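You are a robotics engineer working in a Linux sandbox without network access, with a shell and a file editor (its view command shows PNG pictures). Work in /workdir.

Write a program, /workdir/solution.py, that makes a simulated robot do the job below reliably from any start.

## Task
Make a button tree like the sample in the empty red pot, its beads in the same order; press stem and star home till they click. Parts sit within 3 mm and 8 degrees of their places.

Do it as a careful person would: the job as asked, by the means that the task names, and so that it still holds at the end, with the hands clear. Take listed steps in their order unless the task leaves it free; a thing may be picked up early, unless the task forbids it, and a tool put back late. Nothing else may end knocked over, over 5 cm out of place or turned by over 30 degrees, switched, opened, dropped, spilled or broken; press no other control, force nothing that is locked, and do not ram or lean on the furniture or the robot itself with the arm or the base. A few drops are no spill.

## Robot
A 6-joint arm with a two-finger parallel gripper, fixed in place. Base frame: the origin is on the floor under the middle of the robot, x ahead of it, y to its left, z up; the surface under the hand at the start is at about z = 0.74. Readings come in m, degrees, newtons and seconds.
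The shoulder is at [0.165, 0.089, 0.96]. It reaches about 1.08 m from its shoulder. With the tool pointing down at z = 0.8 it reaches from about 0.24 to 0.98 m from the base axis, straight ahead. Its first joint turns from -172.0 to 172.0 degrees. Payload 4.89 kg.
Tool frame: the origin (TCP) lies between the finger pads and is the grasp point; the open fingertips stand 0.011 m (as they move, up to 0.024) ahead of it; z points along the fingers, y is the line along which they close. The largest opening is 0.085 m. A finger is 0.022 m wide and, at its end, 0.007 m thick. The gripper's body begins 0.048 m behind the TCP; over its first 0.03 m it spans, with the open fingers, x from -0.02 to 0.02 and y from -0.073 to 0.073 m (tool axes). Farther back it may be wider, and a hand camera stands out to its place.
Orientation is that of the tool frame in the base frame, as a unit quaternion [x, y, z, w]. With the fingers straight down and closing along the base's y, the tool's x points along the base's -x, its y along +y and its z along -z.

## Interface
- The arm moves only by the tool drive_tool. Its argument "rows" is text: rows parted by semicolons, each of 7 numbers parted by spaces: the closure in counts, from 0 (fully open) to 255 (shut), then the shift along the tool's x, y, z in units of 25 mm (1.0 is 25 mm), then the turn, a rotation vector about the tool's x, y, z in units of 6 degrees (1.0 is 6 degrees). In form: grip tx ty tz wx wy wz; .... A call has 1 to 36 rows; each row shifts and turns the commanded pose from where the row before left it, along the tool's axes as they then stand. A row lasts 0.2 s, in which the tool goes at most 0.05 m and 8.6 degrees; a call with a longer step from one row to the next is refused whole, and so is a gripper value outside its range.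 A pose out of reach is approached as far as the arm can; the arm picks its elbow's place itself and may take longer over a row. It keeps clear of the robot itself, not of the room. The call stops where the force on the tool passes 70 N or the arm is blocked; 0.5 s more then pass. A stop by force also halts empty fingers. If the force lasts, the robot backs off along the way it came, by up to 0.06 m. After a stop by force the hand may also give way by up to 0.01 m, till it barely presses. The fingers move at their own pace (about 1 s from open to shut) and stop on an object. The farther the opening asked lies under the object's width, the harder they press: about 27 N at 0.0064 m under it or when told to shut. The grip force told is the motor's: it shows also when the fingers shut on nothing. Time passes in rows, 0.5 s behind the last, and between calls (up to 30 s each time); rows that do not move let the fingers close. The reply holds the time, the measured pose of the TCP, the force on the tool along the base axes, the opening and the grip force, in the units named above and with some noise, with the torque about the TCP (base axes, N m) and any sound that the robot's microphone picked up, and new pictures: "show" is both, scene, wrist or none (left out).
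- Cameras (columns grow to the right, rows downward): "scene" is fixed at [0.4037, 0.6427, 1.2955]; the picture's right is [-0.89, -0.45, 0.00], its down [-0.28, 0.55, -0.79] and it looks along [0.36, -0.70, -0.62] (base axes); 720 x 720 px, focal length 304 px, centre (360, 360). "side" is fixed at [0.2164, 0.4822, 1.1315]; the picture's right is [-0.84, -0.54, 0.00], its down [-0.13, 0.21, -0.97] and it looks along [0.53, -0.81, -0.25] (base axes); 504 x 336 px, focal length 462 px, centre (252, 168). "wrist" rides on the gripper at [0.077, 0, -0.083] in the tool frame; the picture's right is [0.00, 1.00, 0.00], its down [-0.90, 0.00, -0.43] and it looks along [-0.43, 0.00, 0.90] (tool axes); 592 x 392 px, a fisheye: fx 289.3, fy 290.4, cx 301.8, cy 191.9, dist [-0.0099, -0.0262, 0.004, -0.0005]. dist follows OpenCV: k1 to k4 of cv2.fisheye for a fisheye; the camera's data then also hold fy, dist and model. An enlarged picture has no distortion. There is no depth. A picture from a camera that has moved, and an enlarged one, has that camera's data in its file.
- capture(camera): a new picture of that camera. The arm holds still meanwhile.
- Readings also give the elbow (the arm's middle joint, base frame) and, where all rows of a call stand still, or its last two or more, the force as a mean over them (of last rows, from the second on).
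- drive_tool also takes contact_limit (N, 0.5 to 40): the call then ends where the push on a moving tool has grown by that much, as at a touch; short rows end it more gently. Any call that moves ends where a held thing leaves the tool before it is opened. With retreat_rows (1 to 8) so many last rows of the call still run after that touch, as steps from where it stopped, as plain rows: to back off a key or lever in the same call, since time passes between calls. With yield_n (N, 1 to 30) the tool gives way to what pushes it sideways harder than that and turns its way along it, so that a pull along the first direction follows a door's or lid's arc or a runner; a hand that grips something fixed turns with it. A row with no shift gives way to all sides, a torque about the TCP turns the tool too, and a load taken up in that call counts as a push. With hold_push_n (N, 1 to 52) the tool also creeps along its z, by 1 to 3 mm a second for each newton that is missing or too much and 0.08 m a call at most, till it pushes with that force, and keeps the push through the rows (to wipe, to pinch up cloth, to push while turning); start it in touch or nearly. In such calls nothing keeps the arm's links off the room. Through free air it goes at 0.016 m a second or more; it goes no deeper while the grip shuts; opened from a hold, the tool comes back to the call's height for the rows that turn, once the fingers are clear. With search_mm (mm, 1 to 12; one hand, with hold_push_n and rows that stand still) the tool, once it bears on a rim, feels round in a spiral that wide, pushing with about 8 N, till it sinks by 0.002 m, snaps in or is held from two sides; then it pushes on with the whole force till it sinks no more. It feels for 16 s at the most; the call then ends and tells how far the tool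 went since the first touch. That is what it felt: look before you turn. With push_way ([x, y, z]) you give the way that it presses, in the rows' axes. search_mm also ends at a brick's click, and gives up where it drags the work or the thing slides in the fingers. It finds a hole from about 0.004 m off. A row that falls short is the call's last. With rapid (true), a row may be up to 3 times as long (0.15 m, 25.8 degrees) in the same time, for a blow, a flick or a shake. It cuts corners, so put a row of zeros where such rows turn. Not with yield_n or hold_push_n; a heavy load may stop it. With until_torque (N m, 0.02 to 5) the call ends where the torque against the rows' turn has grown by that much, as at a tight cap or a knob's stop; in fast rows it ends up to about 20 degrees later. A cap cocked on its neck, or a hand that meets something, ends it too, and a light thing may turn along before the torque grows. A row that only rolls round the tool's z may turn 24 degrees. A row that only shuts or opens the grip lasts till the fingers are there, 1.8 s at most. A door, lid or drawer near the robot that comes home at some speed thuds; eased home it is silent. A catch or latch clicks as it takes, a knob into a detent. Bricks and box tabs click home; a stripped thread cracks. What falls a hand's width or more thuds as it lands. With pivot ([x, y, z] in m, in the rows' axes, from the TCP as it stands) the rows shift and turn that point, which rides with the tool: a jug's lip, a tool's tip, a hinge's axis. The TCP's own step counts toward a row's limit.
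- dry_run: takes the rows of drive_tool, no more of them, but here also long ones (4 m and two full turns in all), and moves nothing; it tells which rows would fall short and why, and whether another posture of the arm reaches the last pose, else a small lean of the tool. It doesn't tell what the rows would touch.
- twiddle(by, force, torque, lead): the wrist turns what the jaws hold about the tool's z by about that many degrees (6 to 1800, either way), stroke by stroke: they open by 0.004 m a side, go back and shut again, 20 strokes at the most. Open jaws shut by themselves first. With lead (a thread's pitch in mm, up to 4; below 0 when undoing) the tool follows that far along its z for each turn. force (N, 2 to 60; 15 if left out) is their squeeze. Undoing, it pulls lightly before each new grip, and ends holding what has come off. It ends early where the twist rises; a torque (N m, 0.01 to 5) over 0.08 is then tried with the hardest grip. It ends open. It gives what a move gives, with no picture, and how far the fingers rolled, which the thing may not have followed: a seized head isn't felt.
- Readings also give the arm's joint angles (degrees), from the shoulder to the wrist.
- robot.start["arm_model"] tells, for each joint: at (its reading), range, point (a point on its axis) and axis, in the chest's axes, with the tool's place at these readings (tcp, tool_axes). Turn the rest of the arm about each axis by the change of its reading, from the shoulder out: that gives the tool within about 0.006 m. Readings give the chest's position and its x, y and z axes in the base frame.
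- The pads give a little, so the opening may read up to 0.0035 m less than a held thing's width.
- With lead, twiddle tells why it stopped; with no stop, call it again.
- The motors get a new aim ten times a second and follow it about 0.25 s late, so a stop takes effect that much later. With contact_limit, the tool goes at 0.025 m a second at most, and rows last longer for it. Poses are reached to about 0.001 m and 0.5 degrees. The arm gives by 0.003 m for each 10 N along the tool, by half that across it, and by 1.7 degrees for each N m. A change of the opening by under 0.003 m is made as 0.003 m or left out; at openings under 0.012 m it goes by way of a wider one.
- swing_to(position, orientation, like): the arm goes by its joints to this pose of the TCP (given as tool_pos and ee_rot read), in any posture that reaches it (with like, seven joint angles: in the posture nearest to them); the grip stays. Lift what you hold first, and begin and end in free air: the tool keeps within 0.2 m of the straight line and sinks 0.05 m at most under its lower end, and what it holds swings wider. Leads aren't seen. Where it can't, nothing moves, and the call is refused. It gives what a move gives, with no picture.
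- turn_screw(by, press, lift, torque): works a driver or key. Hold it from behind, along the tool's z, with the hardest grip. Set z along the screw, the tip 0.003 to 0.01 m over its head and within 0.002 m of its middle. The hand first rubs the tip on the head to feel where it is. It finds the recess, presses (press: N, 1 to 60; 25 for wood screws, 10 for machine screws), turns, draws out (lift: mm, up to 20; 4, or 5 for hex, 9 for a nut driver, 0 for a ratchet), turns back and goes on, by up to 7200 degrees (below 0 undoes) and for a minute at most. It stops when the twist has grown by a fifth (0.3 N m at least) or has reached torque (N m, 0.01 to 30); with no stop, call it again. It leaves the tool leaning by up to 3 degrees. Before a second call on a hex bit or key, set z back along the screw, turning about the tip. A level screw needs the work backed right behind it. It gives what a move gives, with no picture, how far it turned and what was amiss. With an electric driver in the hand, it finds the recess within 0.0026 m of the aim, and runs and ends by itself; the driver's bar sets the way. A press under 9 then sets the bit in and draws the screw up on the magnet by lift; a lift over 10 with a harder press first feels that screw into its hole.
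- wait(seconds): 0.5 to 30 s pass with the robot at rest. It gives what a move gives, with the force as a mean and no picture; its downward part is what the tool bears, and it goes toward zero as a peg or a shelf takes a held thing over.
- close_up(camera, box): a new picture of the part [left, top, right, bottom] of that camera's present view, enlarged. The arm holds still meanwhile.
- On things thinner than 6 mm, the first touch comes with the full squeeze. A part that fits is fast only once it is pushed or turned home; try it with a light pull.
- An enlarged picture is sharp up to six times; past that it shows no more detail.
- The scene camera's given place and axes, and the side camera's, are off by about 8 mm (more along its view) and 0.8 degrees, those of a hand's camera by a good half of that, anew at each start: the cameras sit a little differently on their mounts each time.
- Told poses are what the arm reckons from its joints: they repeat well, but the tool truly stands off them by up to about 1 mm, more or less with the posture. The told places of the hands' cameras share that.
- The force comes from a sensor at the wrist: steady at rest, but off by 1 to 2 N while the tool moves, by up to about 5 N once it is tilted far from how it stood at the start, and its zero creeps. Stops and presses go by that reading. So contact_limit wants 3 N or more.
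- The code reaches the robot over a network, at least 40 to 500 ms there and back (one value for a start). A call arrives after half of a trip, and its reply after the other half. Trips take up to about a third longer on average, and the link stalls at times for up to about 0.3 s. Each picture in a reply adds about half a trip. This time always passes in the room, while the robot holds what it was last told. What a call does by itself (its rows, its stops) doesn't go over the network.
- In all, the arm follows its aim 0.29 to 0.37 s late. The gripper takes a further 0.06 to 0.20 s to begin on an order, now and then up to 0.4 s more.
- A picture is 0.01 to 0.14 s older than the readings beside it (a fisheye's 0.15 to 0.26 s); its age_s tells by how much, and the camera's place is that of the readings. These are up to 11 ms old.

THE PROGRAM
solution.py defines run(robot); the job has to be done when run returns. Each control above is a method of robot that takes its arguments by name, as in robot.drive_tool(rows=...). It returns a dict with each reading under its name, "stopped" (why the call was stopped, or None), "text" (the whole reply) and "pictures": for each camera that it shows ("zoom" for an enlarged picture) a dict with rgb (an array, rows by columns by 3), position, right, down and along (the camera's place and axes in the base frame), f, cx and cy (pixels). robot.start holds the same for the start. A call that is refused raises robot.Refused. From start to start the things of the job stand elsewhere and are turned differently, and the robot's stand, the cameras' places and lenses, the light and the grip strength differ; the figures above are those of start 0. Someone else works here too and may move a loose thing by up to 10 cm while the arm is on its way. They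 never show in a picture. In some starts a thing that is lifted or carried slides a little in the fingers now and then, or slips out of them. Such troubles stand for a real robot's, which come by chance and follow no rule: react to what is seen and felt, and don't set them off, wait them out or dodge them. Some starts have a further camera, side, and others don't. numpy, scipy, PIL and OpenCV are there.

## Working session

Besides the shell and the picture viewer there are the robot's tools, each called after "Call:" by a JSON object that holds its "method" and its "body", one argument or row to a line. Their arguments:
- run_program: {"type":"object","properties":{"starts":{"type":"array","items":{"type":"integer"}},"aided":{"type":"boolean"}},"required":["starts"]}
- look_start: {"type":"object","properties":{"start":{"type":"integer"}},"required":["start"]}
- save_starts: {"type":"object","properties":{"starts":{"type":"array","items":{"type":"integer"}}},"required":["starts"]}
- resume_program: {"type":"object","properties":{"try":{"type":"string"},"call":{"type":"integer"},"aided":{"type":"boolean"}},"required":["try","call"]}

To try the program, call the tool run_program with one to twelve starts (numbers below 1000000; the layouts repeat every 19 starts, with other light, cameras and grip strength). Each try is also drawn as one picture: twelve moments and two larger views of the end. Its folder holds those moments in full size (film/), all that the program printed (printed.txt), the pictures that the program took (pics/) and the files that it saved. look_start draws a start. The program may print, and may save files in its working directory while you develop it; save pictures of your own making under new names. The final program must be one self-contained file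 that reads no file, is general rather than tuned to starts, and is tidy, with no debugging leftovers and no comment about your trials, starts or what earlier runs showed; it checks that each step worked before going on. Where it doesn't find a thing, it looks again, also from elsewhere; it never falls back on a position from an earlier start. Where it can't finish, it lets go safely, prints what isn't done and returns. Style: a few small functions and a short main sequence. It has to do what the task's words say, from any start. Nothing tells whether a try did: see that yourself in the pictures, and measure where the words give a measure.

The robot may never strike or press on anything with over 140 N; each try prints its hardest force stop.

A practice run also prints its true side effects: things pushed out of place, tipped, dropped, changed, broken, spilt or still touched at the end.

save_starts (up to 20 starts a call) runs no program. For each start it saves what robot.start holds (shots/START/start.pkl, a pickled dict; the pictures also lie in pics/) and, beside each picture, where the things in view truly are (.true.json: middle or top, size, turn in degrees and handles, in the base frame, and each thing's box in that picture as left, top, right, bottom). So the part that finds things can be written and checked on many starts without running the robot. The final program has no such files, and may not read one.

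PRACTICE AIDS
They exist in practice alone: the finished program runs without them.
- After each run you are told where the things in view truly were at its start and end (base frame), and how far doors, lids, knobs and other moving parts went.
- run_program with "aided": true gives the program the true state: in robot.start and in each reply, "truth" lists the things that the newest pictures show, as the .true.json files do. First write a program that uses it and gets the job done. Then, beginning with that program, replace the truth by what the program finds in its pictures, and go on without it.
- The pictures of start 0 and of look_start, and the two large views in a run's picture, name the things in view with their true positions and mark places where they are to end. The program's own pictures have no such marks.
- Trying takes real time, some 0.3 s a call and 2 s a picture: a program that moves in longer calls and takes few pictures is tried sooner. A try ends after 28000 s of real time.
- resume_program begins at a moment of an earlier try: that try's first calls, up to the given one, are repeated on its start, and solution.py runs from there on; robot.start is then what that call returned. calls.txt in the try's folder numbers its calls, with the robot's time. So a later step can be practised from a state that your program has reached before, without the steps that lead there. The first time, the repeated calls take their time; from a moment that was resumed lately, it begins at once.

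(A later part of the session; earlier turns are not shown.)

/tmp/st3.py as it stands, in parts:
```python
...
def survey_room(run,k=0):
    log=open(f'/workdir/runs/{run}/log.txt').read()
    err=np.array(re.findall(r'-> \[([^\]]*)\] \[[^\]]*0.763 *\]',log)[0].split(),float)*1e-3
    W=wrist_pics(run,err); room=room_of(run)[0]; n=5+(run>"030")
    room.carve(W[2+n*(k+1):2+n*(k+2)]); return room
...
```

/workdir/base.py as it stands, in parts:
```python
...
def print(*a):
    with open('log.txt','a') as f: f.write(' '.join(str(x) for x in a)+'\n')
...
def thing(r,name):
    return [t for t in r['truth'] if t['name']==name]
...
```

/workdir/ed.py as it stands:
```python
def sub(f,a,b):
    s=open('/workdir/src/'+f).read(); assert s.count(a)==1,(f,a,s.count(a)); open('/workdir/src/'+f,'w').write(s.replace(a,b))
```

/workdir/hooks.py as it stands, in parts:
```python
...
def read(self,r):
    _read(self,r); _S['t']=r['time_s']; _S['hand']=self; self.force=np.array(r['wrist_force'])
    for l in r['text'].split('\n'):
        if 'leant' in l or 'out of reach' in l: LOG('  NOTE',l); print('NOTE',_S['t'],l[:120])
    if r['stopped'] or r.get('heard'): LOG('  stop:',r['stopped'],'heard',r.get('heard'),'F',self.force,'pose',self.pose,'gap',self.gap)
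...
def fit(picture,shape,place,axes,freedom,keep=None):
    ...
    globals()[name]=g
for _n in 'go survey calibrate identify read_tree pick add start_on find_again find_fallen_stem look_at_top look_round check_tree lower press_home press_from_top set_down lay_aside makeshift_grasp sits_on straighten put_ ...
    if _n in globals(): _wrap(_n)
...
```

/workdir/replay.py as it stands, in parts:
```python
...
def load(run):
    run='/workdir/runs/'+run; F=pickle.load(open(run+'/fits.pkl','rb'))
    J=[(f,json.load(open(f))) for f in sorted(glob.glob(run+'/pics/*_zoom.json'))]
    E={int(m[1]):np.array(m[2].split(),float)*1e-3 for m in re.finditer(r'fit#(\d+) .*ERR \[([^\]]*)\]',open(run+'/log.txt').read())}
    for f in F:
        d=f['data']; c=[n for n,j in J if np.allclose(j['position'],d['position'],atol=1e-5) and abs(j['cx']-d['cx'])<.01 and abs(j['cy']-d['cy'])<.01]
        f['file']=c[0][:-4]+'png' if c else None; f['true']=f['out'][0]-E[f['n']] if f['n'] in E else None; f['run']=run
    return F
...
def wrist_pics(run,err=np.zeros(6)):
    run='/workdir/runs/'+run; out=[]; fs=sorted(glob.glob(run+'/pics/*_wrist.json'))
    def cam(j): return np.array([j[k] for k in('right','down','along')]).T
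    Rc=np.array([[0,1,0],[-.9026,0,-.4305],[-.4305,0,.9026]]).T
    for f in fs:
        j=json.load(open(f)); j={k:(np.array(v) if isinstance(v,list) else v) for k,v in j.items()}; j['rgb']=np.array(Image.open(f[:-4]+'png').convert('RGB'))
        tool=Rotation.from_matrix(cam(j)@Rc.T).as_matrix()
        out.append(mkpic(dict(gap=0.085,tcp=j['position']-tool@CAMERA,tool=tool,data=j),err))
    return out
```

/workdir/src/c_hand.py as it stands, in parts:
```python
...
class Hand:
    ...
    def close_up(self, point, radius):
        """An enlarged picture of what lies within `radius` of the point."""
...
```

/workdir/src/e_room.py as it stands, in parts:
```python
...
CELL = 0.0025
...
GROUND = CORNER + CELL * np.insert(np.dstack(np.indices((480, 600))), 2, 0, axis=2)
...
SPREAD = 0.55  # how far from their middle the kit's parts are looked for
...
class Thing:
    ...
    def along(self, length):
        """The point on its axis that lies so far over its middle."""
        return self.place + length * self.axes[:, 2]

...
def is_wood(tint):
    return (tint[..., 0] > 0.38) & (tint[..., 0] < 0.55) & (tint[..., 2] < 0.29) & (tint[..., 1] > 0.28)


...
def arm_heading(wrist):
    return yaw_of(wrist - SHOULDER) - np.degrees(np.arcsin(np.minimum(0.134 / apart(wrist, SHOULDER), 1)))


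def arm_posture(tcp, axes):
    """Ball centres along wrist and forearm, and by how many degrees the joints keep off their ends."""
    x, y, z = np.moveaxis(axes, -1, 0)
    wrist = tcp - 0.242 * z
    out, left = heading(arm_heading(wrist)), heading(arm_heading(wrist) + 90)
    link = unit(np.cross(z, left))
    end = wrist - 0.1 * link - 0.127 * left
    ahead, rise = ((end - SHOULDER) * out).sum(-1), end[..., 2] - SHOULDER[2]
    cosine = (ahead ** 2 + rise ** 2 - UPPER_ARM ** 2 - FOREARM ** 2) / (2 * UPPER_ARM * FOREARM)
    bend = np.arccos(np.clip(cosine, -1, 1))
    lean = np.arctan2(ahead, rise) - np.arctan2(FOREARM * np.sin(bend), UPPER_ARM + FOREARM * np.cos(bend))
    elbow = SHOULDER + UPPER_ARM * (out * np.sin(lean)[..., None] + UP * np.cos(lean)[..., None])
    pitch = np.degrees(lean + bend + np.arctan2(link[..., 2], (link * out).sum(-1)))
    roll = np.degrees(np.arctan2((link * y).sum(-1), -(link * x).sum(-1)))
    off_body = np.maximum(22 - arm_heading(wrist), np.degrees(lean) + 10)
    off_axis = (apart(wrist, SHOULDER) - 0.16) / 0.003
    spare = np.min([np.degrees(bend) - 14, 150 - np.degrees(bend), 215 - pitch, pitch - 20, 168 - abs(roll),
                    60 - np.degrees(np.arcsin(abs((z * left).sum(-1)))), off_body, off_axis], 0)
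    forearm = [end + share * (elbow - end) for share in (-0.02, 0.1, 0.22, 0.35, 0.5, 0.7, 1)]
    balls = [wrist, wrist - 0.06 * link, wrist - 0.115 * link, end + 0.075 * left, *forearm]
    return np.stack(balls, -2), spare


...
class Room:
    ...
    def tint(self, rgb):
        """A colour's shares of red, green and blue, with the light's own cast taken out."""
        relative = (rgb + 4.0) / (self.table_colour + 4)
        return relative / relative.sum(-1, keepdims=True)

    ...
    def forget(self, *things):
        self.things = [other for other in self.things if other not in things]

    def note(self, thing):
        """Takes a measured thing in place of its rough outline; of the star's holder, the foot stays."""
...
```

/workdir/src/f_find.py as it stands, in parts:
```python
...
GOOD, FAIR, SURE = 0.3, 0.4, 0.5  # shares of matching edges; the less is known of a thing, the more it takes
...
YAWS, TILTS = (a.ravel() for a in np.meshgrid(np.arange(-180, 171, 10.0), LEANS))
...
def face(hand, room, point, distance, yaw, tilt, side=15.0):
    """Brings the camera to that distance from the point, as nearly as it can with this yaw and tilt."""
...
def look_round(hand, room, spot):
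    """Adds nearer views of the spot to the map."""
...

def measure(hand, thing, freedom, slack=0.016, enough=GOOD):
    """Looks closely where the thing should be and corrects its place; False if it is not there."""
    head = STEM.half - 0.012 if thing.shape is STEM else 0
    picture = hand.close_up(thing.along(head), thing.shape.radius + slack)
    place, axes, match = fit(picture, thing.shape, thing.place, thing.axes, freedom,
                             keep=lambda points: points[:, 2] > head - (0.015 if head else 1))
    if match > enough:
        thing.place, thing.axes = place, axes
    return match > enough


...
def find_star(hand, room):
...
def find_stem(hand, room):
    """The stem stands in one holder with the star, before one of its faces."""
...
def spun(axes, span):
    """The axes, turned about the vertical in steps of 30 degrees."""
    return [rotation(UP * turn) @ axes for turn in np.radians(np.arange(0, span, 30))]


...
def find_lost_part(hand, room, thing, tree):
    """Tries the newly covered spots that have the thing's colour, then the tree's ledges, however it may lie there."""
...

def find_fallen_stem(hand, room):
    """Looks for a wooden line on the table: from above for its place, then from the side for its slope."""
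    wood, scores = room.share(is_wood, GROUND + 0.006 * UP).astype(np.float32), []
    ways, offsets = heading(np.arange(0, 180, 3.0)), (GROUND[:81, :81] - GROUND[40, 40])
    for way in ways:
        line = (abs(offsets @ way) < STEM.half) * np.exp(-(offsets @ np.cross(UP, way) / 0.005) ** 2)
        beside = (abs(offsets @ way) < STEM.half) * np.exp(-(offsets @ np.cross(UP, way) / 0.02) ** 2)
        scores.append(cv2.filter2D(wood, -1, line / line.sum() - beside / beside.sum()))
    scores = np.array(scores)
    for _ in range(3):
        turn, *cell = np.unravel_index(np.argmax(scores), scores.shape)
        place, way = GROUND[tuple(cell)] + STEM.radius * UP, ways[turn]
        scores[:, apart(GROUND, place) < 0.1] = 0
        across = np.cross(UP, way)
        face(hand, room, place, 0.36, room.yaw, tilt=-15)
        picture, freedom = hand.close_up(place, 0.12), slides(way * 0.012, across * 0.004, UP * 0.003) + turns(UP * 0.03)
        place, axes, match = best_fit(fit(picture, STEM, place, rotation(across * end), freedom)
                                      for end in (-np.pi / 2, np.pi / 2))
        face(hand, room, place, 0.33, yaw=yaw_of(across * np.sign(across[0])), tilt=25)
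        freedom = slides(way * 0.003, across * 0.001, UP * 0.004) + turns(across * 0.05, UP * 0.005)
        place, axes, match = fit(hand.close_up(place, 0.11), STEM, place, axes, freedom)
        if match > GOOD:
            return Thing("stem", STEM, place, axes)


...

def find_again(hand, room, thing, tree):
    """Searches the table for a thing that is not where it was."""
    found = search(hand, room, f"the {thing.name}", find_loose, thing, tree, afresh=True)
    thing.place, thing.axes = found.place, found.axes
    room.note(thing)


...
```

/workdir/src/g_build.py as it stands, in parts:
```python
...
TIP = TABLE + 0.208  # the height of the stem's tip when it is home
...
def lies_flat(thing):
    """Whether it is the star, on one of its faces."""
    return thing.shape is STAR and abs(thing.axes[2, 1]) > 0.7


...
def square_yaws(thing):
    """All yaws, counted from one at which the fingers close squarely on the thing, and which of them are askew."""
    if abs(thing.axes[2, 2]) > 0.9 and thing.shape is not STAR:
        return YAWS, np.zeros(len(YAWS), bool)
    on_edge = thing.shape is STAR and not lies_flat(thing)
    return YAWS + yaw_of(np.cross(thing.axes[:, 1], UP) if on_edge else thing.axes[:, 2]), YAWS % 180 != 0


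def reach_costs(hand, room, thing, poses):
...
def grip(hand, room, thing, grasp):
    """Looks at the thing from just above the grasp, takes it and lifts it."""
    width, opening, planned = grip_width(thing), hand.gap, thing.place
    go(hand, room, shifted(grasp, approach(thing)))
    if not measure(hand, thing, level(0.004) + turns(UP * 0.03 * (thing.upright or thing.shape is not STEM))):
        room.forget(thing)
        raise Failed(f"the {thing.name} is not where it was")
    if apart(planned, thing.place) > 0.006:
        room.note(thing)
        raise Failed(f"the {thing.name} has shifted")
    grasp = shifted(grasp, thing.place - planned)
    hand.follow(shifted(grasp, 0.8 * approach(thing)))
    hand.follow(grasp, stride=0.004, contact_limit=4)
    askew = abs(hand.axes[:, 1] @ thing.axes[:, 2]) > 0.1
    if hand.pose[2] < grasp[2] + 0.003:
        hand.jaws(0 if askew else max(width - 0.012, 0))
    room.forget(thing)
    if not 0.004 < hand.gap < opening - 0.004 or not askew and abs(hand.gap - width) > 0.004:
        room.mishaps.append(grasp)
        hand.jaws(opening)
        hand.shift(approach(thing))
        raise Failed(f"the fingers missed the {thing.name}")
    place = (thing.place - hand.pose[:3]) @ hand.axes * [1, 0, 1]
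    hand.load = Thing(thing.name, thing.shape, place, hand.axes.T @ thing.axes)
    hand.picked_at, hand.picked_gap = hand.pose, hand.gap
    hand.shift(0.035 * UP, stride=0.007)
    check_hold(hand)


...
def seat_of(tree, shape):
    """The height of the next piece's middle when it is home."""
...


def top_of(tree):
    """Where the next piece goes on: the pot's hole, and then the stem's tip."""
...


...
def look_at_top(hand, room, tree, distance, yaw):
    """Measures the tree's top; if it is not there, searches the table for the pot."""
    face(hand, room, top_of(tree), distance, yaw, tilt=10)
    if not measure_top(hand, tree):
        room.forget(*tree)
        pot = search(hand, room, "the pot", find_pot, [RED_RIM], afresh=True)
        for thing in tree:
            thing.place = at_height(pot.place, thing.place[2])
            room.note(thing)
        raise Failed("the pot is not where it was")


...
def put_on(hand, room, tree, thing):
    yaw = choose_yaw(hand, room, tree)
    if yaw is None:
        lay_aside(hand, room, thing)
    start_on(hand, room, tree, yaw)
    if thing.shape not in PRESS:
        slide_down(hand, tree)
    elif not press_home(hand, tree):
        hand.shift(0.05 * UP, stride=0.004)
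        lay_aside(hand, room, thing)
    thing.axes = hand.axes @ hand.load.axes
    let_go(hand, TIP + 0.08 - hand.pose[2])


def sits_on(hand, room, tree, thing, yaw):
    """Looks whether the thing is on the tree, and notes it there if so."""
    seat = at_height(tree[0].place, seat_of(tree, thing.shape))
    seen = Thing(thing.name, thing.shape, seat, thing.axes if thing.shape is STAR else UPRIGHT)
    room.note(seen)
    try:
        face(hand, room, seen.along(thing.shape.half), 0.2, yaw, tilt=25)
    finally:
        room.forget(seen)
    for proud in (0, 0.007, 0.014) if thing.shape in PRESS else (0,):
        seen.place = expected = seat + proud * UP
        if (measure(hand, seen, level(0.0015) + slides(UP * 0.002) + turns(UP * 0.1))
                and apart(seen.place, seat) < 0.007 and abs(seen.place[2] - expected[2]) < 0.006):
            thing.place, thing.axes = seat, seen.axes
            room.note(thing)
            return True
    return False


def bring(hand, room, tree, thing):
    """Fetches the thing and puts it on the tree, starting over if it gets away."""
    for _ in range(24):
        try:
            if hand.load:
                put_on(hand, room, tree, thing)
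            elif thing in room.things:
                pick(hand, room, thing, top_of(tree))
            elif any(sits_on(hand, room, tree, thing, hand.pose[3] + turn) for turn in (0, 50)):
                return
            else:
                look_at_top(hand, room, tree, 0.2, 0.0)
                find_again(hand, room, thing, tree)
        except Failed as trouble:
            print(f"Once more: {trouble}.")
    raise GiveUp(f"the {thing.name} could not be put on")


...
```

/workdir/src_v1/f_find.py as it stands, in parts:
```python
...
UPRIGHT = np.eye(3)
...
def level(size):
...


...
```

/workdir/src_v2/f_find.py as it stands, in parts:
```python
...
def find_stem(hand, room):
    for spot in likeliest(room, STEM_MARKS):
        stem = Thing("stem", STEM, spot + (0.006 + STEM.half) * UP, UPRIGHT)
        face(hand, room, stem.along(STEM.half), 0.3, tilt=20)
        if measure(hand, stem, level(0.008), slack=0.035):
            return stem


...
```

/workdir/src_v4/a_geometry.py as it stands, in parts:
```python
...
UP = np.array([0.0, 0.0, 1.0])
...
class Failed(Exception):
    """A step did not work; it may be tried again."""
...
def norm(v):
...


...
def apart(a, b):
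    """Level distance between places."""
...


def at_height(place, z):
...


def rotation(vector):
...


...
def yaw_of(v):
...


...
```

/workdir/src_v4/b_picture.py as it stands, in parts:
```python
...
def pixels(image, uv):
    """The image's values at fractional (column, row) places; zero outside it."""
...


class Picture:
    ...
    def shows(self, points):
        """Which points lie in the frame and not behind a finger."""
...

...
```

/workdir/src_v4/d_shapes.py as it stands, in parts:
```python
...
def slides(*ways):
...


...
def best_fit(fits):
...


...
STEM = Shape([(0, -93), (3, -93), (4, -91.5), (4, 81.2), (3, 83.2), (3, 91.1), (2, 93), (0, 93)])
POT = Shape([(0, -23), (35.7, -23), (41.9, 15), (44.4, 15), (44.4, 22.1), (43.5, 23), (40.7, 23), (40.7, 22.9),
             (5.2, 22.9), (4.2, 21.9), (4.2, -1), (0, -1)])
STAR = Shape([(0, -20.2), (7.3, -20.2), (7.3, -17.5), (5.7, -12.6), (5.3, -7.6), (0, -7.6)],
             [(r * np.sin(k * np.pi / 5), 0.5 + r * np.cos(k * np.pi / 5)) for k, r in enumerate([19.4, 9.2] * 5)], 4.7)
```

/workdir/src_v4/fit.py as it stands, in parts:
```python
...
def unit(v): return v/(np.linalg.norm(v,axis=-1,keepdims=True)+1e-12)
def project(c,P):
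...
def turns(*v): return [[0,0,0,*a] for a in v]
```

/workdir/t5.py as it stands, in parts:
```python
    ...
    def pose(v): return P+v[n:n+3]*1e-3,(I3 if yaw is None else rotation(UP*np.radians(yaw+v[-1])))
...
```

View /workdir/v/th.png

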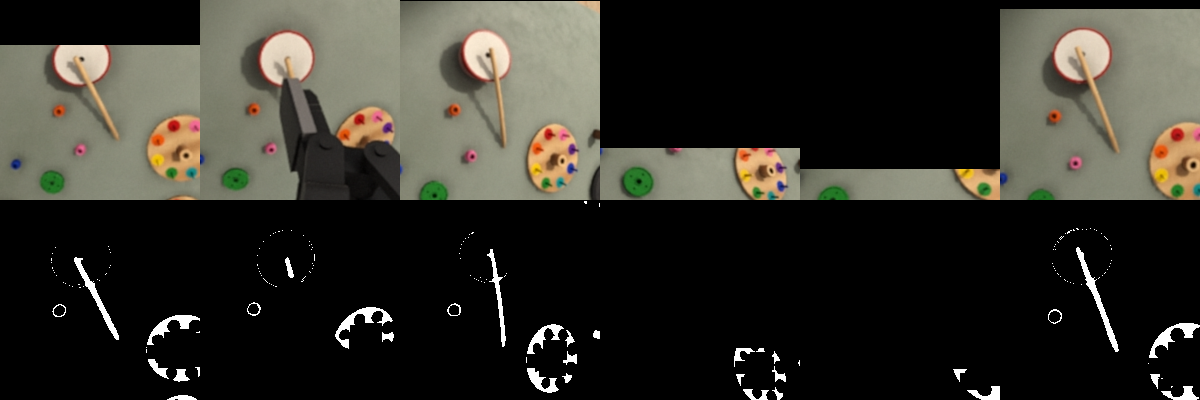

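```bash
cd /workdir && cat > /tmp/e.py <<'EOF'
import sys,re; sys.path.insert(0,'/workdir')
from ed import sub
s=open('/workdir/src/f_find.py').read()
a=s.index('def find_fallen_stem'); b=s.index('def find_again')
s=s[:a]+'''def wooden_line(room, ground):
    """The middle and direction of the clearest thin, wooden line a little over these spots of the table."""
    masks = [(picture, ndimage.white_tophat(np.float32(is_wood(room.tint(picture.rgb))), 11)) for picture, _ in room.views]

    def share(points):
        shown = np.array([picture.shows(points) for picture, _ in masks])
        return (shown * [pixels(mask, picture.project(points)) for picture, mask in masks]).sum(0) / (shown.sum(0) + 1)

    space = (ground[:, None] + np.arange(0, 0.07, CELL)[:, None] * UP).reshape(-1, 3)
    spots = np.random.default_rng(0).permutation(space[share(space) > 0.6])[:1000]
    ends = spots[np.argwhere(np.triu(abs(norm(spots[:, None] - spots) - 0.13) < 0.06))]
    if not len(ends):
        raise Failed("no stem shows on the table")
    scores = (share(np.linspace(ends[:, 0], ends[:, 1], 20)) - 0.4).mean(0) * norm(ends[:, 1] - ends[:, 0])
    first, last = ends[np.argmax(scores)]
    return (first + last) / 2, unit(last - first)


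def find_fallen_stem(hand, room):
    """Looks at wooden lines: from above for their place, then from the side for their slope."""
    on_table = ((GROUND[..., :2] > room.low + 0.02) & (GROUND[..., :2] < room.high)).all(-1)
    ground = GROUND[on_table & (apart(GROUND, room.middle) < SPREAD) & ~ndimage.binary_dilation(room.clutter, iterations=4)]
    for _ in range(3):
        rough, _ = wooden_line(room, ground)
        look_round(hand, room, rough)
        place, way = wooden_line(room, ground[apart(ground, rough) < 0.16])
        ground, across = ground[apart(ground, rough) > 0.1], unit(np.cross(UP, way))
        face(hand, room, place, 0.36, room.yaw, tilt=-15)
        picture = hand.close_up(place, 0.12)
        freedom = slides(way * 0.012, across * 0.004, UP * 0.003) + turns(UP * 0.03, across * 0.03)
        guesses = [np.transpose([np.cross(across, tip), across, tip]) for tip in (way, -way)]
        place, axes, match = best_fit(fit(picture, STEM, place, axes, freedom) for axes in guesses)
        face(hand, room, place, 0.33, yaw=yaw_of(across * np.sign(across[0])), tilt=25)
        freedom = slides(way * 0.003, across * 0.001, UP * 0.004) + turns(across * 0.05, UP * 0.005)
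        place, axes, match = fit(hand.close_up(place, 0.11), STEM, place, axes, freedom)
        if match > FAIR:
            return Thing("stem", STEM, place, axes)


def find_stem_in_pot(hand, room, pot):
    """The stem, if it leans in the mouth of the pot's hole."""
    stem = Thing("stem", STEM, pot.along(POT.half - 0.008 + STEM.half), UPRIGHT)
    face(hand, room, stem.place, 0.38, room.yaw, tilt=20, ghost=stem)
    freedom = slides(UP * 0.002) + turns(*UPRIGHT[:2] * 0.07, arm=STEM.half * UP)
    stem.place, stem.axes, match = fit(hand.close_up(stem.place, 0.085), STEM, stem.place, UPRIGHT, freedom)
    if match > FAIR:
        return stem


def find_loose(hand, room, thing, tree):
    if thing.shape is STEM:
        return find_stem_in_pot(hand, room, tree[0]) or find_stem(hand, room) or find_fallen_stem(hand, room)
    return thing.shape is STAR and find_star(hand, room) or find_lost_part(hand, room, thing, tree)


'''+s[b:]
open('/workdir/src/f_find.py','w').write(s)
sub('f_find.py',', tilt=20, ghost=stem)',', tilt=20)')
sub('f_find.py','''def measure(hand, thing, freedom, slack=0.016, enough=GOOD):
    """Looks closely where the thing should be and corrects its place; False if it is not there."""''','''def measure(hand, thing, freedom, slack=0.016, enough=GOOD, others=()):
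    """Looks closely where the thing should be and corrects its place; False if it is not there.

    `others` lists further guesses at its place and axes.
    """''')
sub('f_find.py','''    place, axes, match = fit(picture, thing.shape, thing.place, thing.axes, freedom,
                             keep=lambda points: points[:, 2] > head - (0.015 if head else 1))
''','''    keep = (lambda points: points[:, 2] > head - 0.015) if head else None
    place, axes, match = best_fit(fit(picture, thing.shape, place, axes, freedom, keep)
                                  for place, axes in [(thing.place, thing.axes), *others])
''')
s=open('/workdir/src/g_build.py').read()
a=s.index('def sits_on'); b=s.index('def bring')
s=s[:a]+'''def sits_on(hand, room, tree, thing, yaw):
    """Looks whether the thing is on the tree, and notes it there if so; the star may still stand proud."""
    seat, proud = at_height(tree[0].place, seat_of(tree, thing.shape)), 0.014 * (thing.shape is STAR)
    seen = Thing(thing.name, thing.shape, seat, UPRIGHT)
    room.note(seen)
    try:
        face(hand, room, seen.along(thing.shape.half), 0.2, yaw, tilt=25)
    finally:
        room.forget(seen)
    others = [(seat + rise * UP, axes) for rise in (0, proud / 2, proud) for axes in spun(UPRIGHT, 180) if proud]
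    if not measure(hand, seen, level(0.0015) + slides(UP * 0.002) + turns(UP * 0.15), others=others):
        return False
    if apart(seen.place, seat) > 0.007 or not -0.006 < seen.place[2] - seat[2] < 0.006 + proud:
        return False
    thing.place, thing.axes = seat, seen.axes
    room.note(thing)
    return True


'''+s[b:]
open('/workdir/src/g_build.py','w').write(s)
sub('g_build.py','''    thing.axes = hand.axes @ hand.load.axes
''','')
sub('g_build.py','look_at_top(hand, room, tree, 0.2, 0.0)','look_at_top(hand, room, tree, TIP + 0.2 - top_of(tree)[2], 0.0)')
sub('e_room.py','''    off_body = np.maximum(22 - arm_heading(wrist), np.degrees(lean) + 10)
''','''    off_body = np.minimum(np.maximum(22 - arm_heading(wrist), np.degrees(lean) + 10), 120 + arm_heading(wrist))
''')
EOF
python3 /tmp/e.py; sed -i 's/dict(gap=0.085,/dict(gap=0.085 if len(out)<8 else 0.025,/' replay.py; cat dev.py | head -20; ./mk.sh >/dev/null; cat > /tmp/st5.py <<'EOF'
import sys; sys.path.insert(0,'/tmp')
from st3 import *
for run in '028_start7 028_start9 031_start101 031_start3 030_start9'.split():
    room=survey_room(run)
    on_table = ((GROUND[..., :2] > room.low + 0.02) & (GROUND[..., :2] < room.high)).all(-1)
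    ground = GROUND[on_table & (apart(GROUND, room.middle) < SPREAD) & ~ndimage.binary_dilation(room.clutter, iterations=4)]
    print(run,wooden_line(room,ground))
EOF
python3 /tmp/st5.py
```

```text
import pickle,glob,types,json
src=''.join(open(f).read() for f in sorted(glob.glob('/workdir/src/[a-z]_*.py')))
exec(src)
from mont import mont
np.set_printoptions(precision=4,suppress=True,linewidth=170)
I3=np.eye(3)
def mkpic(d,err=np.zeros(6)):
    h=types.SimpleNamespace(gap=d['gap'],pose=np.r_[d['tcp'],0,0],axes=d['tool'],camera_error=np.array(err))
    return Picture(d['data'],h)
def from_reply(r,err=np.zeros(6)):
    return mkpic(dict(gap=r['finger_gap'],tcp=np.array(r['tool_pos']),tool=Rotation.from_quat(r['ee_rot']).as_matrix(),data=list(r['pictures'].values())[0]),err)
def draw(pic,shape,p,R,scale=1,im=None,keep=None):
    if im is None: im=cv2.resize(pic.rgb[:,:,::-1],None,fx=scale,fy=scale,interpolation=cv2.INTER_CUBIC)
    pts,_=shape.edges((pic.eye-p)@R); P=p+pts@R.T
    P=P[pic.shows(P)&(keep(P) if keep else True)]
    for u,v in (pic.project(P)+0.5)*scale-0.5: cv2.circle(im,(int(u*16),int(v*16)),12,(255,255,0),-1,cv2.LINE_AA,4)
    return im
def rect(pic,o,ex,ey,nx,ny,res=1e-4,grid=5):
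    a,b=np.meshgrid(np.arange(-nx,nx+res/2,res),np.arange(ny,-ny-res/2,-res))
    im=pixels(pic.rgb,pic.project(o+a[...,None]*ex+b[...,None]*ey))[:,:,::-1].copy()
028_start7 (array([ 0.88  , -0.2338,  0.7475]), array([ 0.9889,  0.1236, -0.0824]))
028_start9 (array([ 0.4425, -0.2675,  0.745 ]), array([-0.5431,  0.8355,  0.0836]))
031_start101 (array([ 0.625 , -0.2188,  0.74  ]), array([ 0.4417, -0.8972,  0.    ]))
031_start3 (array([ 0.5138, -0.0363,  0.775 ]), array([-0.8668, -0.3165,  0.3853]))
030_start9 (array([ 0.435 , -0.3087,  0.755 ]), array([-0.8342,  0.5153,  0.1963]))
```

```bash
cd /workdir && cat > /tmp/e.py <<'EOF'
import sys,re; sys.path.insert(0,'/workdir')
from ed import sub
sub('g_build.py','''    if abs(thing.axes[2, 2]) > 0.9 and thing.shape is not STAR:
        return YAWS, np.zeros(len(YAWS), bool)
    on_edge = thing.shape is STAR and not lies_flat(thing)
    return YAWS + yaw_of(np.cross(thing.axes[:, 1], UP) if on_edge else thing.axes[:, 2]), YAWS % 180 != 0
''','''    on_edge = thing.shape is STAR and not lies_flat(thing)
    way = np.cross(thing.axes[:, 1], UP) if on_edge else thing.axes[:, 2]
    return YAWS + yaw_of(way), abs(np.sin(np.radians(YAWS))) * norm(way[:2]) > 0.03
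''')
sub('g_build.py','''    place = (thing.place - hand.pose[:3]) @ hand.axes * [1, 0, 1]
    hand.load = Thing(thing.name, thing.shape, place, hand.axes.T @ thing.axes)
''','''    place, axes = (thing.place - hand.pose[:3]) @ hand.axes * [1, 0, 1], hand.axes.T @ thing.axes
    squaring = np.cross(axes[:, 2], axes[:, 2] * [1, askew, 1])  # by the pads
    hand.load = Thing(thing.name, thing.shape, place, rotation(squaring) @ axes)
''')
sub('g_build.py','''        for thing in tree:
            thing.place = at_height(pot.place, thing.place[2])
            room.note(thing)
        raise Failed("the pot is not where it was")
''','''        moved = apart(pot.place, tree[0].place) > 0.004
        for thing in tree:
            thing.place, thing.axes = at_height(pot.place, thing.place[2]), UPRIGHT
            room.note(thing)
        if moved:
            raise Failed("the pot is not where it was")
''')
EOF
python3 /tmp/e.py; sed -i "s/ look_at_top look_round/ look_at_top find_stem_in_pot look_round/" hooks.py; python3 mki.py 3 7=stem,star,late 3=stem,late,only 10=stem,only 100=stem,only 101=reel,star,stem 102=stem,only 103=stem,only 104=stem,only 105=stem,only 106=stem,only
```

```text
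1464 solution.py
```

Call:
{"method": "run_program", "body": {
  "starts": [3,10,100,102,103,104,105,106,7,101],
  "aided": true
}}

```text
start 3: the program ran to its end; ended at 604 s after 249 calls; force stops 0; side effects: none; picture: runs/032_start3/film.png
truly, at the start (base frame, m): empty tree pot middle [0.439, -0.058, 0.763], turned 116.0 degrees; trunk reel middle [0.862, -0.042, 0.753], turned -17.0 degrees; largest tree button middle [0.81, -0.352, 0.745], turned -46.0 degrees; barrel bead middle [0.739, -0.247, 0.748], turned 100.0 degrees; large tree button middle [0.681, -0.135, 0.745], turned -29.0 degrees; barrel bead middle [0.524, -0.415, 0.748], turned 72.0 degrees; medium tree button middle [0.865, -0.117, 0.745], turned -30.0 degrees; barrel bead middle [0.635, -0.203, 0.748], turned -125.0 degrees; small tree button middle [0.561, -0.366, 0.744], turned 77.0 degrees; barrel bead middle [0.533, -0.105, 0.748], turned 50.0 degrees; smallest tree button middle [0.69, -0.447, 0.744], turned 35.0 degrees; barrel bead middle [0.611, -0.073, 0.748], turned 64.0 degrees; tree stem middle [0.687, -0.324, 0.839], turned -64.0 degrees; tree star middle [0.64, -0.347, 0.786], turned -64.0 degrees; long spacer middle [0.55, 0.247, 0.762], turned -90.0 degrees; large turntable middle [0.61, 0.118, 0.757], turned -65.0 degrees
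truly, at the end (base frame, m): empty tree pot middle [0.439, -0.058, 0.763], turned 116.0 degrees; trunk reel middle [0.862, -0.042, 0.753], turned -17.0 degrees; largest tree button middle [0.81, -0.352, 0.745], turned -46.0 degrees; barrel bead middle [0.739, -0.247, 0.748], turned 100.0 degrees; large tree button middle [0.681, -0.135, 0.745], turned -29.0 degrees; barrel bead middle [0.524, -0.415, 0.748], turned 72.0 degrees; medium tree button middle [0.865, -0.117, 0.745], turned -30.0 degrees; barrel bead middle [0.635, -0.203, 0.748], turned -125.0 degrees; small tree button middle [0.561, -0.366, 0.744], turned 77.0 degrees; barrel bead middle [0.533, -0.105, 0.748], turned 50.0 degrees; smallest tree button middle [0.69, -0.447, 0.744], turned 35.0 degrees; barrel bead middle [0.611, -0.073, 0.748], turned 64.0 degrees; tree stem middle [0.44, -0.058, 0.855], turned 133.0 degrees; tree star middle [0.64, -0.347, 0.786], turned -64.0 degrees
Once more: the stem slipped out.
Once more: the stem has to be taken anew.
Once more: the stem does not go on.
Once more: the stem does not go on.
The tree is not done, as test over. 1 of its 13 pieces are on.

start 10: the program ran to its end; ended at 421 s after 164 calls; force stops 0; side effects: none; picture: runs/032_start10/film.png
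truly, at the start (base frame, m): empty tree pot middle [0.839, -0.208, 0.763], turned 5.0 degrees; trunk reel middle [0.807, -0.079, 0.753], turned -35.0 degrees; largest tree button middle [0.737, -0.278, 0.745], turned -107.0 degrees; barrel bead middle [0.521, -0.147, 0.748], turned 155.0 degrees; large tree button middle [0.622, -0.273, 0.745], turned 73.0 degrees; barrel bead middle [0.76, -0.011, 0.748], turned -108.0 degrees; medium tree button middle [0.659, -0.045, 0.745], turned -172.0 degrees; barrel bead middle [0.675, -0.121, 0.748], turned 152.0 degrees; small tree button middle [0.596, -0.389, 0.744], turned 158.0 degrees; barrel bead middle [0.564, -0.205, 0.748], turned -58.0 degrees; smallest tree button middle [0.962, -0.409, 0.744], turned -96.0 degrees; barrel bead middle [0.965, -0.108, 0.748], turned -44.0 degrees; tree stem middle [0.749, -0.4, 0.839], turned -86.0 degrees; tree star middle [0.698, -0.403, 0.786], turned -86.0 degrees; large turntable middle [0.71, 0.118, 0.757], turned -65.0 degrees; stem holder middle [0.724, -0.402, 0.757], turned -86.0 degrees
truly, at the end (base frame, m): empty tree pot middle [0.839, -0.208, 0.763], turned 5.0 degrees; trunk reel middle [0.807, -0.079, 0.753], turned -35.0 degrees; largest tree button middle [0.737, -0.278, 0.745], turned -107.0 degrees; barrel bead middle [0.521, -0.147, 0.748], turned 155.0 degrees; large tree button middle [0.622, -0.273, 0.745], turned 73.0 degrees; barrel bead middle [0.76, -0.011, 0.748], turned -108.0 degrees; medium tree button middle [0.659, -0.045, 0.745], turned -172.0 degrees; barrel bead middle [0.675, -0.121, 0.748], turned 152.0 degrees; small tree button middle [0.596, -0.389, 0.744], turned 158.0 degrees; barrel bead middle [0.564, -0.205, 0.748], turned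 -58.0 degrees; smallest tree button middle [0.962, -0.409, 0.744], turned -96.0 degrees; barrel bead middle [0.965, -0.108, 0.748], turned -44.0 degrees; tree stem middle [0.838, -0.208, 0.855], turned -135.0 degrees; tree star middle [0.698, -0.403, 0.786], turned -86.0 degrees
Once more: the stem slipped out.
Once more: the stem does not go on.
The tree is not done, as test over. 1 of its 13 pieces are on.

start 100: the program ran to its end; ended at 304 s after 122 calls; force stops 0; side effects: none; picture: runs/032_start100/film.png
truly, at the start (base frame, m): empty tree pot middle [0.804, -0.139, 0.763], turned -11.0 degrees; trunk reel middle [0.602, -0.156, 0.753], turned 129.0 degrees; largest tree button middle [0.46, -0.359, 0.745], turned 19.0 degrees; barrel bead middle [0.527, -0.102, 0.748], turned -7.0 degrees; large tree button middle [0.56, -0.322, 0.745], turned -170.0 degrees; barrel bead middle [0.647, -0.533, 0.748], turned -120.0 degrees; medium tree button middle [0.71, -0.27, 0.745], turned -125.0 degrees; barrel bead middle [0.796, -0.323, 0.748], turned -36.0 degrees; small tree button middle [0.369, -0.343, 0.744], turned -71.0 degrees; barrel bead middle [0.514, -0.198, 0.748], turned -52.0 degrees; smallest tree button middle [0.69, -0.483, 0.744], turned -92.0 degrees; barrel bead middle [0.63, -0.322, 0.748], turned -132.0 degrees; tree stem middle [0.816, -0.445, 0.839], turned -107.0 degrees; tree star middle [0.766, -0.429, 0.786], turned -107.0 degrees; stem holder middle [0.791, -0.437, 0.757], turned -107.0 degrees
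truly, at the end (base frame, m): empty tree pot middle [0.804, -0.139, 0.763], turned -11.0 degrees; trunk reel middle [0.602, -0.156, 0.753], turned 129.0 degrees; largest tree button middle [0.46, -0.359, 0.745], turned 19.0 degrees; barrel bead middle [0.527, -0.102, 0.748], turned -7.0 degrees; large tree button middle [0.56, -0.322, 0.745], turned -170.0 degrees; barrel bead middle [0.647, -0.533, 0.748], turned -120.0 degrees; medium tree button middle [0.71, -0.27, 0.745], turned -125.0 degrees; barrel bead middle [0.796, -0.323, 0.748], turned -36.0 degrees; small tree button middle [0.369, -0.343, 0.744], turned -71.0 degrees; barrel bead middle [0.514, -0.198, 0.748], turned -52.0 degrees; smallest tree button middle [0.69, -0.483, 0.744], turned -92.0 degrees; barrel bead middle [0.63, -0.322, 0.748], turned -132.0 degrees; tree stem middle [0.804, -0.14, 0.855], turned -119.0 degrees; tree star middle [0.766, -0.429, 0.786], turned -107.0 degrees; long spacer middle [0.55, 0.147, 0.762], turned -90.0 degrees; large turntable middle [0.61, 0.018, 0.757], turned -65.0 degrees
Once more: the stem slipped out.
The tree is not done, as test over. 1 of its 13 pieces are on.

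start 102: the program ran to its end; ended at 316 s after 134 calls; force stops 0; side effects: none; picture: runs/032_start102/film.png
truly, at the start (base frame, m): empty tree pot middle [0.801, -0.179, 0.763], turned -87.0 degrees; trunk reel middle [0.904, -0.092, 0.753], turned -116.0 degrees; largest tree button middle [0.816, -0.313, 0.745], turned 6.0 degrees; barrel bead middle [0.748, -0.017, 0.748], turned -111.0 degrees; large tree button middle [0.658, -0.222, 0.745], turned -179.0 degrees; barrel bead middle [0.576, -0.12, 0.748], turned 43.0 degrees; medium tree button middle [0.544, -0.306, 0.745], turned 86.0 degrees; barrel bead middle [0.732, -0.098, 0.748], turned 147.0 degrees; small tree button middle [0.939, -0.245, 0.744], turned 2.0 degrees; barrel bead middle [0.873, -0.041, 0.748], turned 79.0 degrees; smallest tree button middle [0.799, -0.056, 0.744], turned 89.0 degrees; barrel bead middle [0.881, -0.181, 0.748], turned -80.0 degrees; tree stem middle [0.762, -0.424, 0.839], turned -116.0 degrees; tree star middle [0.716, -0.4, 0.786], turned -116.0 degrees; long spacer middle [0.65, 0.247, 0.762], turned -90.0 degrees; short spacer middle [0.65, 0.306, 0.748], turned -90.0 degrees
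truly, at the end (base frame, m): empty tree pot middle [0.801, -0.179, 0.763], turned -87.0 degrees; trunk reel middle [0.904, -0.092, 0.753], turned -116.0 degrees; largest tree button middle [0.816, -0.313, 0.745], turned 6.0 degrees; barrel bead middle [0.748, -0.017, 0.748], turned -111.0 degrees; large tree button middle [0.658, -0.222, 0.745], turned -179.0 degrees; barrel bead middle [0.576, -0.12, 0.748], turned 43.0 degrees; medium tree button middle [0.544, -0.306, 0.745], turned 86.0 degrees; barrel bead middle [0.732, -0.098, 0.748], turned 147.0 degrees; small tree button middle [0.939, -0.245, 0.744], turned 2.0 degrees; barrel bead middle [0.873, -0.041, 0.748], turned 79.0 degrees; smallest tree button middle [0.799, -0.056, 0.744], turned 89.0 degrees; barrel bead middle [0.881, -0.181, 0.748], turned -80.0 degrees; tree stem middle [0.803, -0.179, 0.855], turned -9.0 degrees; tree star middle [0.716, -0.4, 0.786], turned -116.0 degrees
Once more: the stem slipped out.
The tree is not done, as test over. 1 of its 13 pieces are on.

start 103: the program ran to its end; ended at 487 s after 199 calls; force stops 0; side effects: tree stem is still touched; picture: runs/032_start103/film.png
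truly, at the start (base frame, m): empty tree pot middle [0.831, -0.002, 0.763], turned -127.0 degrees; trunk reel middle [0.699, -0.049, 0.753], turned 177.0 degrees; largest tree button middle [0.432, -0.216, 0.745], turned 166.0 degrees; barrel bead middle [0.593, 0.011, 0.748], turned -174.0 degrees; large tree button middle [0.564, -0.192, 0.745], turned -43.0 degrees; barrel bead middle [0.554, 0.059, 0.748], turned -104.0 degrees; medium tree button middle [0.564, -0.094, 0.745], turned 167.0 degrees; barrel bead middle [0.649, -0.131, 0.748], turned 86.0 degrees; small tree button middle [0.903, -0.34, 0.744], turned -92.0 degrees; barrel bead middle [0.646, -0.084, 0.748], turned -12.0 degrees; smallest tree button middle [0.67, -0.302, 0.744], turned -128.0 degrees; barrel bead middle [0.68, 0.078, 0.748], turned 39.0 degrees; tree stem middle [0.846, -0.174, 0.839], turned -108.0 degrees; tree star middle [0.796, -0.157, 0.786], turned -108.0 degrees
truly, at the end (base frame, m): empty tree pot middle [0.831, -0.002, 0.763], turned -127.0 degrees; trunk reel middle [0.699, -0.049, 0.753], turned 177.0 degrees; largest tree button middle [0.432, -0.216, 0.745], turned 166.0 degrees; barrel bead middle [0.571, 0.018, 0.748], turned 171.0 degrees; large tree button middle [0.564, -0.192, 0.745], turned -43.0 degrees; barrel bead middle [0.554, 0.059, 0.748], turned -104.0 degrees; medium tree button middle [0.564, -0.094, 0.745], turned 167.0 degrees; barrel bead middle [0.649, -0.131, 0.748], turned 86.0 degrees; small tree button middle [0.903, -0.34, 0.744], turned -92.0 degrees; barrel bead middle [0.646, -0.084, 0.748], turned -12.0 degrees; smallest tree button middle [0.67, -0.302, 0.744], turned -128.0 degrees; barrel bead middle [0.68, 0.078, 0.748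], turned 39.0 degrees; tree stem middle [0.828, 0.015, 0.906], turned 148.0 degrees; tree star middle [0.796, -0.157, 0.786], turned -108.0 degrees; sample button tree middle [0.957, -0.136, 0.859], turned -74.0 degrees; stem holder middle [0.821, -0.166, 0.757], turned -108.0 degrees
Once more: the stem slipped out.
Once more: the stem does not sit as expected in the fingers.
Once more: the stem does not sit as expected in the fingers.
Once more: the stem does not sit as expected in the fingers.
Once more: the stem does not sit as expected in the fingers.
Once more: the stem does not sit as expected in the fingers.
Once more: the stem does not sit as expected in the fingers.
Once more: the stem does not sit as expected in the fingers.
Once more: the stem does not sit as expected in the fingers.
Once more: the stem does not sit as expected in the fingers.
Once more: the stem does not sit as expected in the fingers.
Once more: the stem does not sit as expected in the fingers.
Once more: the stem does not sit as expected in the fingers.
Once more: the stem does not sit as expected in the fingers.
Once more: the stem does not sit as expected in the fingers.
Once more: the stem does not sit as expected in the fingers.
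Once more: the stem does not sit as expected in the fingers.
Once more: the stem does not sit as expected in the fingers.
Once more: the stem does not sit as expected in the fingers.
Once more: the stem does not sit as expected in the fingers.
Once more: the stem does not sit as expected in the fingers.
The tree is not done, as test over. 0 of its 13 pieces are on.
The hand stays where it is: there is no clear way for the arm.

start 104: the program ran to its end; ended at 463 s after 186 calls; force stops 0; side effects: none; picture: runs/032_start104/film.png
truly, at the start (base frame, m): empty tree pot middle [0.483, -0.135, 0.763], turned -106.0 degrees; trunk reel middle [0.871, -0.032, 0.753], turned -85.0 degrees; largest tree button middle [0.733, -0.192, 0.745], turned 161.0 degrees; barrel bead middle [0.557, -0.274, 0.748], turned -44.0 degrees; large tree button middle [0.646, -0.37, 0.745], turned -18.0 degrees; barrel bead middle [0.855, -0.095, 0.748], turned 33.0 degrees; medium tree button middle [0.619, -0.118, 0.745], turned -43.0 degrees; barrel bead middle [0.912, -0.364, 0.748], turned 46.0 degrees; small tree button middle [0.773, -0.08, 0.744], turned 156.0 degrees; barrel bead middle [0.809, -0.166, 0.748], turned 162.0 degrees; smallest tree button middle [0.605, -0.298, 0.744], turned 1.0 degrees; barrel bead middle [0.573, -0.445, 0.748], turned -71.0 degrees; tree stem middle [0.822, -0.477, 0.839], turned -91.0 degrees; tree star middle [0.77, -0.476, 0.786], turned -91.0 degrees; large turntable middle [0.66, 0.068, 0.757], turned -65.0 degrees; long spacer middle [0.6, 0.197, 0.762], turned -90.0 degrees
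truly, at the end (base frame, m): empty tree pot middle [0.483, -0.135, 0.763], turned -106.0 degrees; trunk reel middle [0.871, -0.032, 0.753], turned -85.0 degrees; largest tree button middle [0.733, -0.192, 0.745], turned 161.0 degrees; barrel bead middle [0.557, -0.274, 0.748], turned -44.0 degrees; large tree button middle [0.646, -0.37, 0.745], turned -18.0 degrees; barrel bead middle [0.855, -0.095, 0.748], turned 33.0 degrees; medium tree button middle [0.619, -0.118, 0.745], turned -43.0 degrees; barrel bead middle [0.912, -0.364, 0.748], turned 46.0 degrees; small tree button middle [0.773, -0.08, 0.744], turned 156.0 degrees; barrel bead middle [0.809, -0.166, 0.748], turned 162.0 degrees; smallest tree button middle [0.605, -0.298, 0.744], turned 1.0 degrees; barrel bead middle [0.573, -0.445, 0.748], turned -71.0 degrees; tree stem middle [0.483, -0.135, 0.855], turned -76.0 degrees; tree star middle [0.77, -0.476, 0.786], turned -91.0 degrees
Once more: the stem slipped out.
Once more: the stem has to be taken anew.
The tree is not done, as test over. 1 of its 13 pieces are on.

start 105: the program ran to its end; ended at 273 s after 122 calls; force stops 0; side effects: none; picture: runs/032_start105/film.png
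truly, at the start (base frame, m): empty tree pot middle [0.839, -0.208, 0.763], turned 5.0 degrees; trunk reel middle [0.807, -0.079, 0.753], turned -35.0 degrees; largest tree button middle [0.737, -0.278, 0.745], turned -107.0 degrees; barrel bead middle [0.521, -0.147, 0.748], turned 155.0 degrees; large tree button middle [0.622, -0.273, 0.745], turned 73.0 degrees; barrel bead middle [0.76, -0.011, 0.748], turned -108.0 degrees; medium tree button middle [0.659, -0.045, 0.745], turned -172.0 degrees; barrel bead middle [0.675, -0.121, 0.748], turned 152.0 degrees; small tree button middle [0.596, -0.389, 0.744], turned 158.0 degrees; barrel bead middle [0.564, -0.205, 0.748], turned -58.0 degrees; smallest tree button middle [0.962, -0.409, 0.744], turned -96.0 degrees; barrel bead middle [0.965, -0.108, 0.748], turned -44.0 degrees; tree stem middle [0.749, -0.4, 0.839], turned -86.0 degrees; tree star middle [0.698, -0.403, 0.786], turned -86.0 degrees
truly, at the end (base frame, m): empty tree pot middle [0.839, -0.208, 0.763], turned 5.0 degrees; trunk reel middle [0.807, -0.079, 0.753], turned -35.0 degrees; largest tree button middle [0.737, -0.278, 0.745], turned -107.0 degrees; barrel bead middle [0.521, -0.147, 0.748], turned 155.0 degrees; large tree button middle [0.622, -0.273, 0.745], turned 73.0 degrees; barrel bead middle [0.76, -0.011, 0.748], turned -108.0 degrees; medium tree button middle [0.659, -0.045, 0.745], turned -172.0 degrees; barrel bead middle [0.675, -0.121, 0.748], turned 152.0 degrees; small tree button middle [0.596, -0.389, 0.744], turned 158.0 degrees; barrel bead middle [0.564, -0.205, 0.748], turned -58.0 degrees; smallest tree button middle [0.962, -0.409, 0.744], turned -96.0 degrees; barrel bead middle [0.965, -0.108, 0.748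], turned -44.0 degrees; tree stem middle [0.842, -0.207, 0.855], turned 29.0 degrees; tree star middle [0.698, -0.403, 0.786], turned -86.0 degrees
Once more: the stem slipped out.
The tree is not done, as test over. 1 of its 13 pieces are on.

start 106: the program ran to its end; ended at 570 s after 230 calls; force stops 0; side effects: none; picture: runs/032_start106/film.png
truly, at the start (base frame, m): empty tree pot middle [0.641, -0.039, 0.763], turned 135.0 degrees; trunk reel middle [0.754, -0.196, 0.753], turned -61.0 degrees; largest tree button middle [0.543, -0.227, 0.745], turned -175.0 degrees; barrel bead middle [0.665, 0.097, 0.748], turned -160.0 degrees; large tree button middle [0.424, -0.254, 0.745], turned 179.0 degrees; barrel bead middle [0.785, 0.001, 0.748], turned -51.0 degrees; medium tree button middle [0.77, 0.071, 0.745], turned -132.0 degrees; barrel bead middle [0.437, -0.001, 0.748], turned -164.0 degrees; small tree button middle [0.557, -0.315, 0.744], turned -24.0 degrees; barrel bead middle [0.771, -0.073, 0.748], turned 5.0 degrees; smallest tree button middle [0.834, -0.179, 0.744], turned -131.0 degrees; barrel bead middle [0.511, -0.012, 0.748], turned -146.0 degrees; tree stem middle [0.765, -0.279, 0.839], turned -101.0 degrees; tree star middle [0.714, -0.268, 0.786], turned -101.0 degrees; stem holder middle [0.74, -0.273, 0.757], turned -101.0 degrees
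truly, at the end (base frame, m): empty tree pot middle [0.641, -0.039, 0.763], turned 135.0 degrees; trunk reel middle [0.754, -0.196, 0.753], turned -61.0 degrees; largest tree button middle [0.543, -0.227, 0.745], turned -175.0 degrees; barrel bead middle [0.665, 0.097, 0.748], turned -160.0 degrees; large tree button middle [0.424, -0.254, 0.745], turned 179.0 degrees; barrel bead middle [0.785, 0.001, 0.748], turned -51.0 degrees; medium tree button middle [0.77, 0.071, 0.745], turned -132.0 degrees; barrel bead middle [0.437, -0.001, 0.748], turned -164.0 degrees; small tree button middle [0.557, -0.315, 0.744], turned -24.0 degrees; barrel bead middle [0.771, -0.073, 0.748], turned 5.0 degrees; smallest tree button middle [0.834, -0.179, 0.744], turned -131.0 degrees; barrel bead middle [0.511, -0.012, 0.748], turned -146.0 degrees; tree stem middle [0.641, -0.039, 0.855], turned -16.0 degrees; tree star middle [0.714, -0.268, 0.786], turned -101.0 degrees
Once more: the stem slipped out.
Once more: the stem has to be taken anew.
Once more: the stem has to be taken anew.
The tree is not done, as test over. 1 of its 13 pieces are on.

start 7: the program ran to its end; ended at 863 s after 358 calls; force stops 0; side effects: none; picture: runs/032_start7/film.png
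truly, at the start (base frame, m): empty tree pot middle [0.801, -0.179, 0.763], turned -87.0 degrees; trunk reel middle [0.904, -0.092, 0.753], turned -116.0 degrees; largest tree button middle [0.816, -0.313, 0.745], turned 6.0 degrees; barrel bead middle [0.748, -0.017, 0.748], turned -111.0 degrees; large tree button middle [0.658, -0.222, 0.745], turned -179.0 degrees; barrel bead middle [0.576, -0.12, 0.748], turned 43.0 degrees; medium tree button middle [0.544, -0.306, 0.745], turned 86.0 degrees; barrel bead middle [0.732, -0.098, 0.748], turned 147.0 degrees; small tree button middle [0.939, -0.245, 0.744], turned 2.0 degrees; barrel bead middle [0.873, -0.041, 0.748], turned 79.0 degrees; smallest tree button middle [0.799, -0.056, 0.744], turned 89.0 degrees; barrel bead middle [0.881, -0.181, 0.748], turned -80.0 degrees; tree stem middle [0.762, -0.424, 0.839], turned -116.0 degrees; tree star middle [0.716, -0.4, 0.786], turned -116.0 degrees
truly, at the end (base frame, m): empty tree pot middle [0.801, -0.179, 0.763], turned -87.0 degrees; trunk reel middle [0.8, -0.179, 0.799], turned -129.0 degrees; largest tree button middle [0.8, -0.179, 0.816], turned 9.0 degrees; barrel bead middle [0.801, -0.179, 0.829], turned -115.0 degrees; large tree button middle [0.801, -0.18, 0.841], turned -180.0 degrees; barrel bead middle [0.801, -0.179, 0.853], turned 33.0 degrees; medium tree button middle [0.8, -0.179, 0.866], turned 85.0 degrees; barrel bead middle [0.801, -0.179, 0.878], turned 145.0 degrees; small tree button middle [0.8, -0.18, 0.891], turned -28.0 degrees; barrel bead middle [0.8, -0.179, 0.903], turned 88.0 degrees; smallest tree button middle [0.801, -0.18, 0.916], turned 88.0 degrees; barrel bead middle [0.801, -0.18, 0.928], turned -40.0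 degrees; tree stem middle [0.801, -0.179, 0.855], turned -46.0 degrees; tree star middle [0.801, -0.179, 0.958], turned 177.0 degrees
Once more: the stem slipped out.
Once more: the star slipped out.
The tree is done.

start 101: the program did not end by itself; ended at 271 s after 108 calls; force stops 0; side effects: none; picture: runs/032_start101/film.png
truly, at the start (base frame, m): empty tree pot middle [0.691, -0.168, 0.763], turned 13.0 degrees; trunk reel middle [0.501, -0.257, 0.753], turned -16.0 degrees; largest tree button middle [0.373, -0.396, 0.745], turned 164.0 degrees; barrel bead middle [0.814, -0.103, 0.748], turned -10.0 degrees; large tree button middle [0.771, -0.284, 0.745], turned 177.0 degrees; barrel bead middle [0.67, -0.056, 0.748], turned -147.0 degrees; medium tree button middle [0.847, -0.335, 0.745], turned -152.0 degrees; barrel bead middle [0.554, -0.079, 0.748], turned 149.0 degrees; small tree button middle [0.627, -0.294, 0.744], turned 65.0 degrees; barrel bead middle [0.524, -0.176, 0.748], turned 10.0 degrees; smallest tree button middle [0.444, -0.255, 0.744], turned 151.0 degrees; barrel bead middle [0.614, -0.348, 0.748], turned 68.0 degrees; tree stem middle [0.704, -0.449, 0.839], turned -111.0 degrees; tree star middle [0.656, -0.43, 0.786], turned -111.0 degrees; stem holder middle [0.68, -0.439, 0.757], turned -111.0 degrees
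truly, at the end (base frame, m): empty tree pot middle [0.691, -0.168, 0.763], turned 13.0 degrees; trunk reel middle [0.501, -0.257, 0.753], turned -16.0 degrees; largest tree button middle [0.373, -0.396, 0.745], turned 164.0 degrees; barrel bead middle [0.814, -0.103, 0.748], turned -10.0 degrees; large tree button middle [0.771, -0.284, 0.745], turned 177.0 degrees; barrel bead middle [0.67, -0.056, 0.748], turned -147.0 degrees; medium tree button middle [0.847, -0.335, 0.745], turned -152.0 degrees; barrel bead middle [0.554, -0.079, 0.748], turned 149.0 degrees; small tree button middle [0.627, -0.294, 0.744], turned 65.0 degrees; barrel bead middle [0.524, -0.176, 0.748], turned 10.0 degrees; smallest tree button middle [0.444, -0.255, 0.744], turned 151.0 degrees; barrel bead middle [0.614, -0.348, 0.748], turned 68.0 degrees; tree stem middle [0.634, -0.203, 0.744], turned -159.0 degrees; tree star middle [0.656, -0.43, 0.786], turned -111.0 degrees; stem holder middle [0.68, -0.439, 0.757], turned -111.0 degrees; sample button tree middle [0.948, -0.249, 0.859], turned -91.0 degrees
Once more: the stem slipped out.
```

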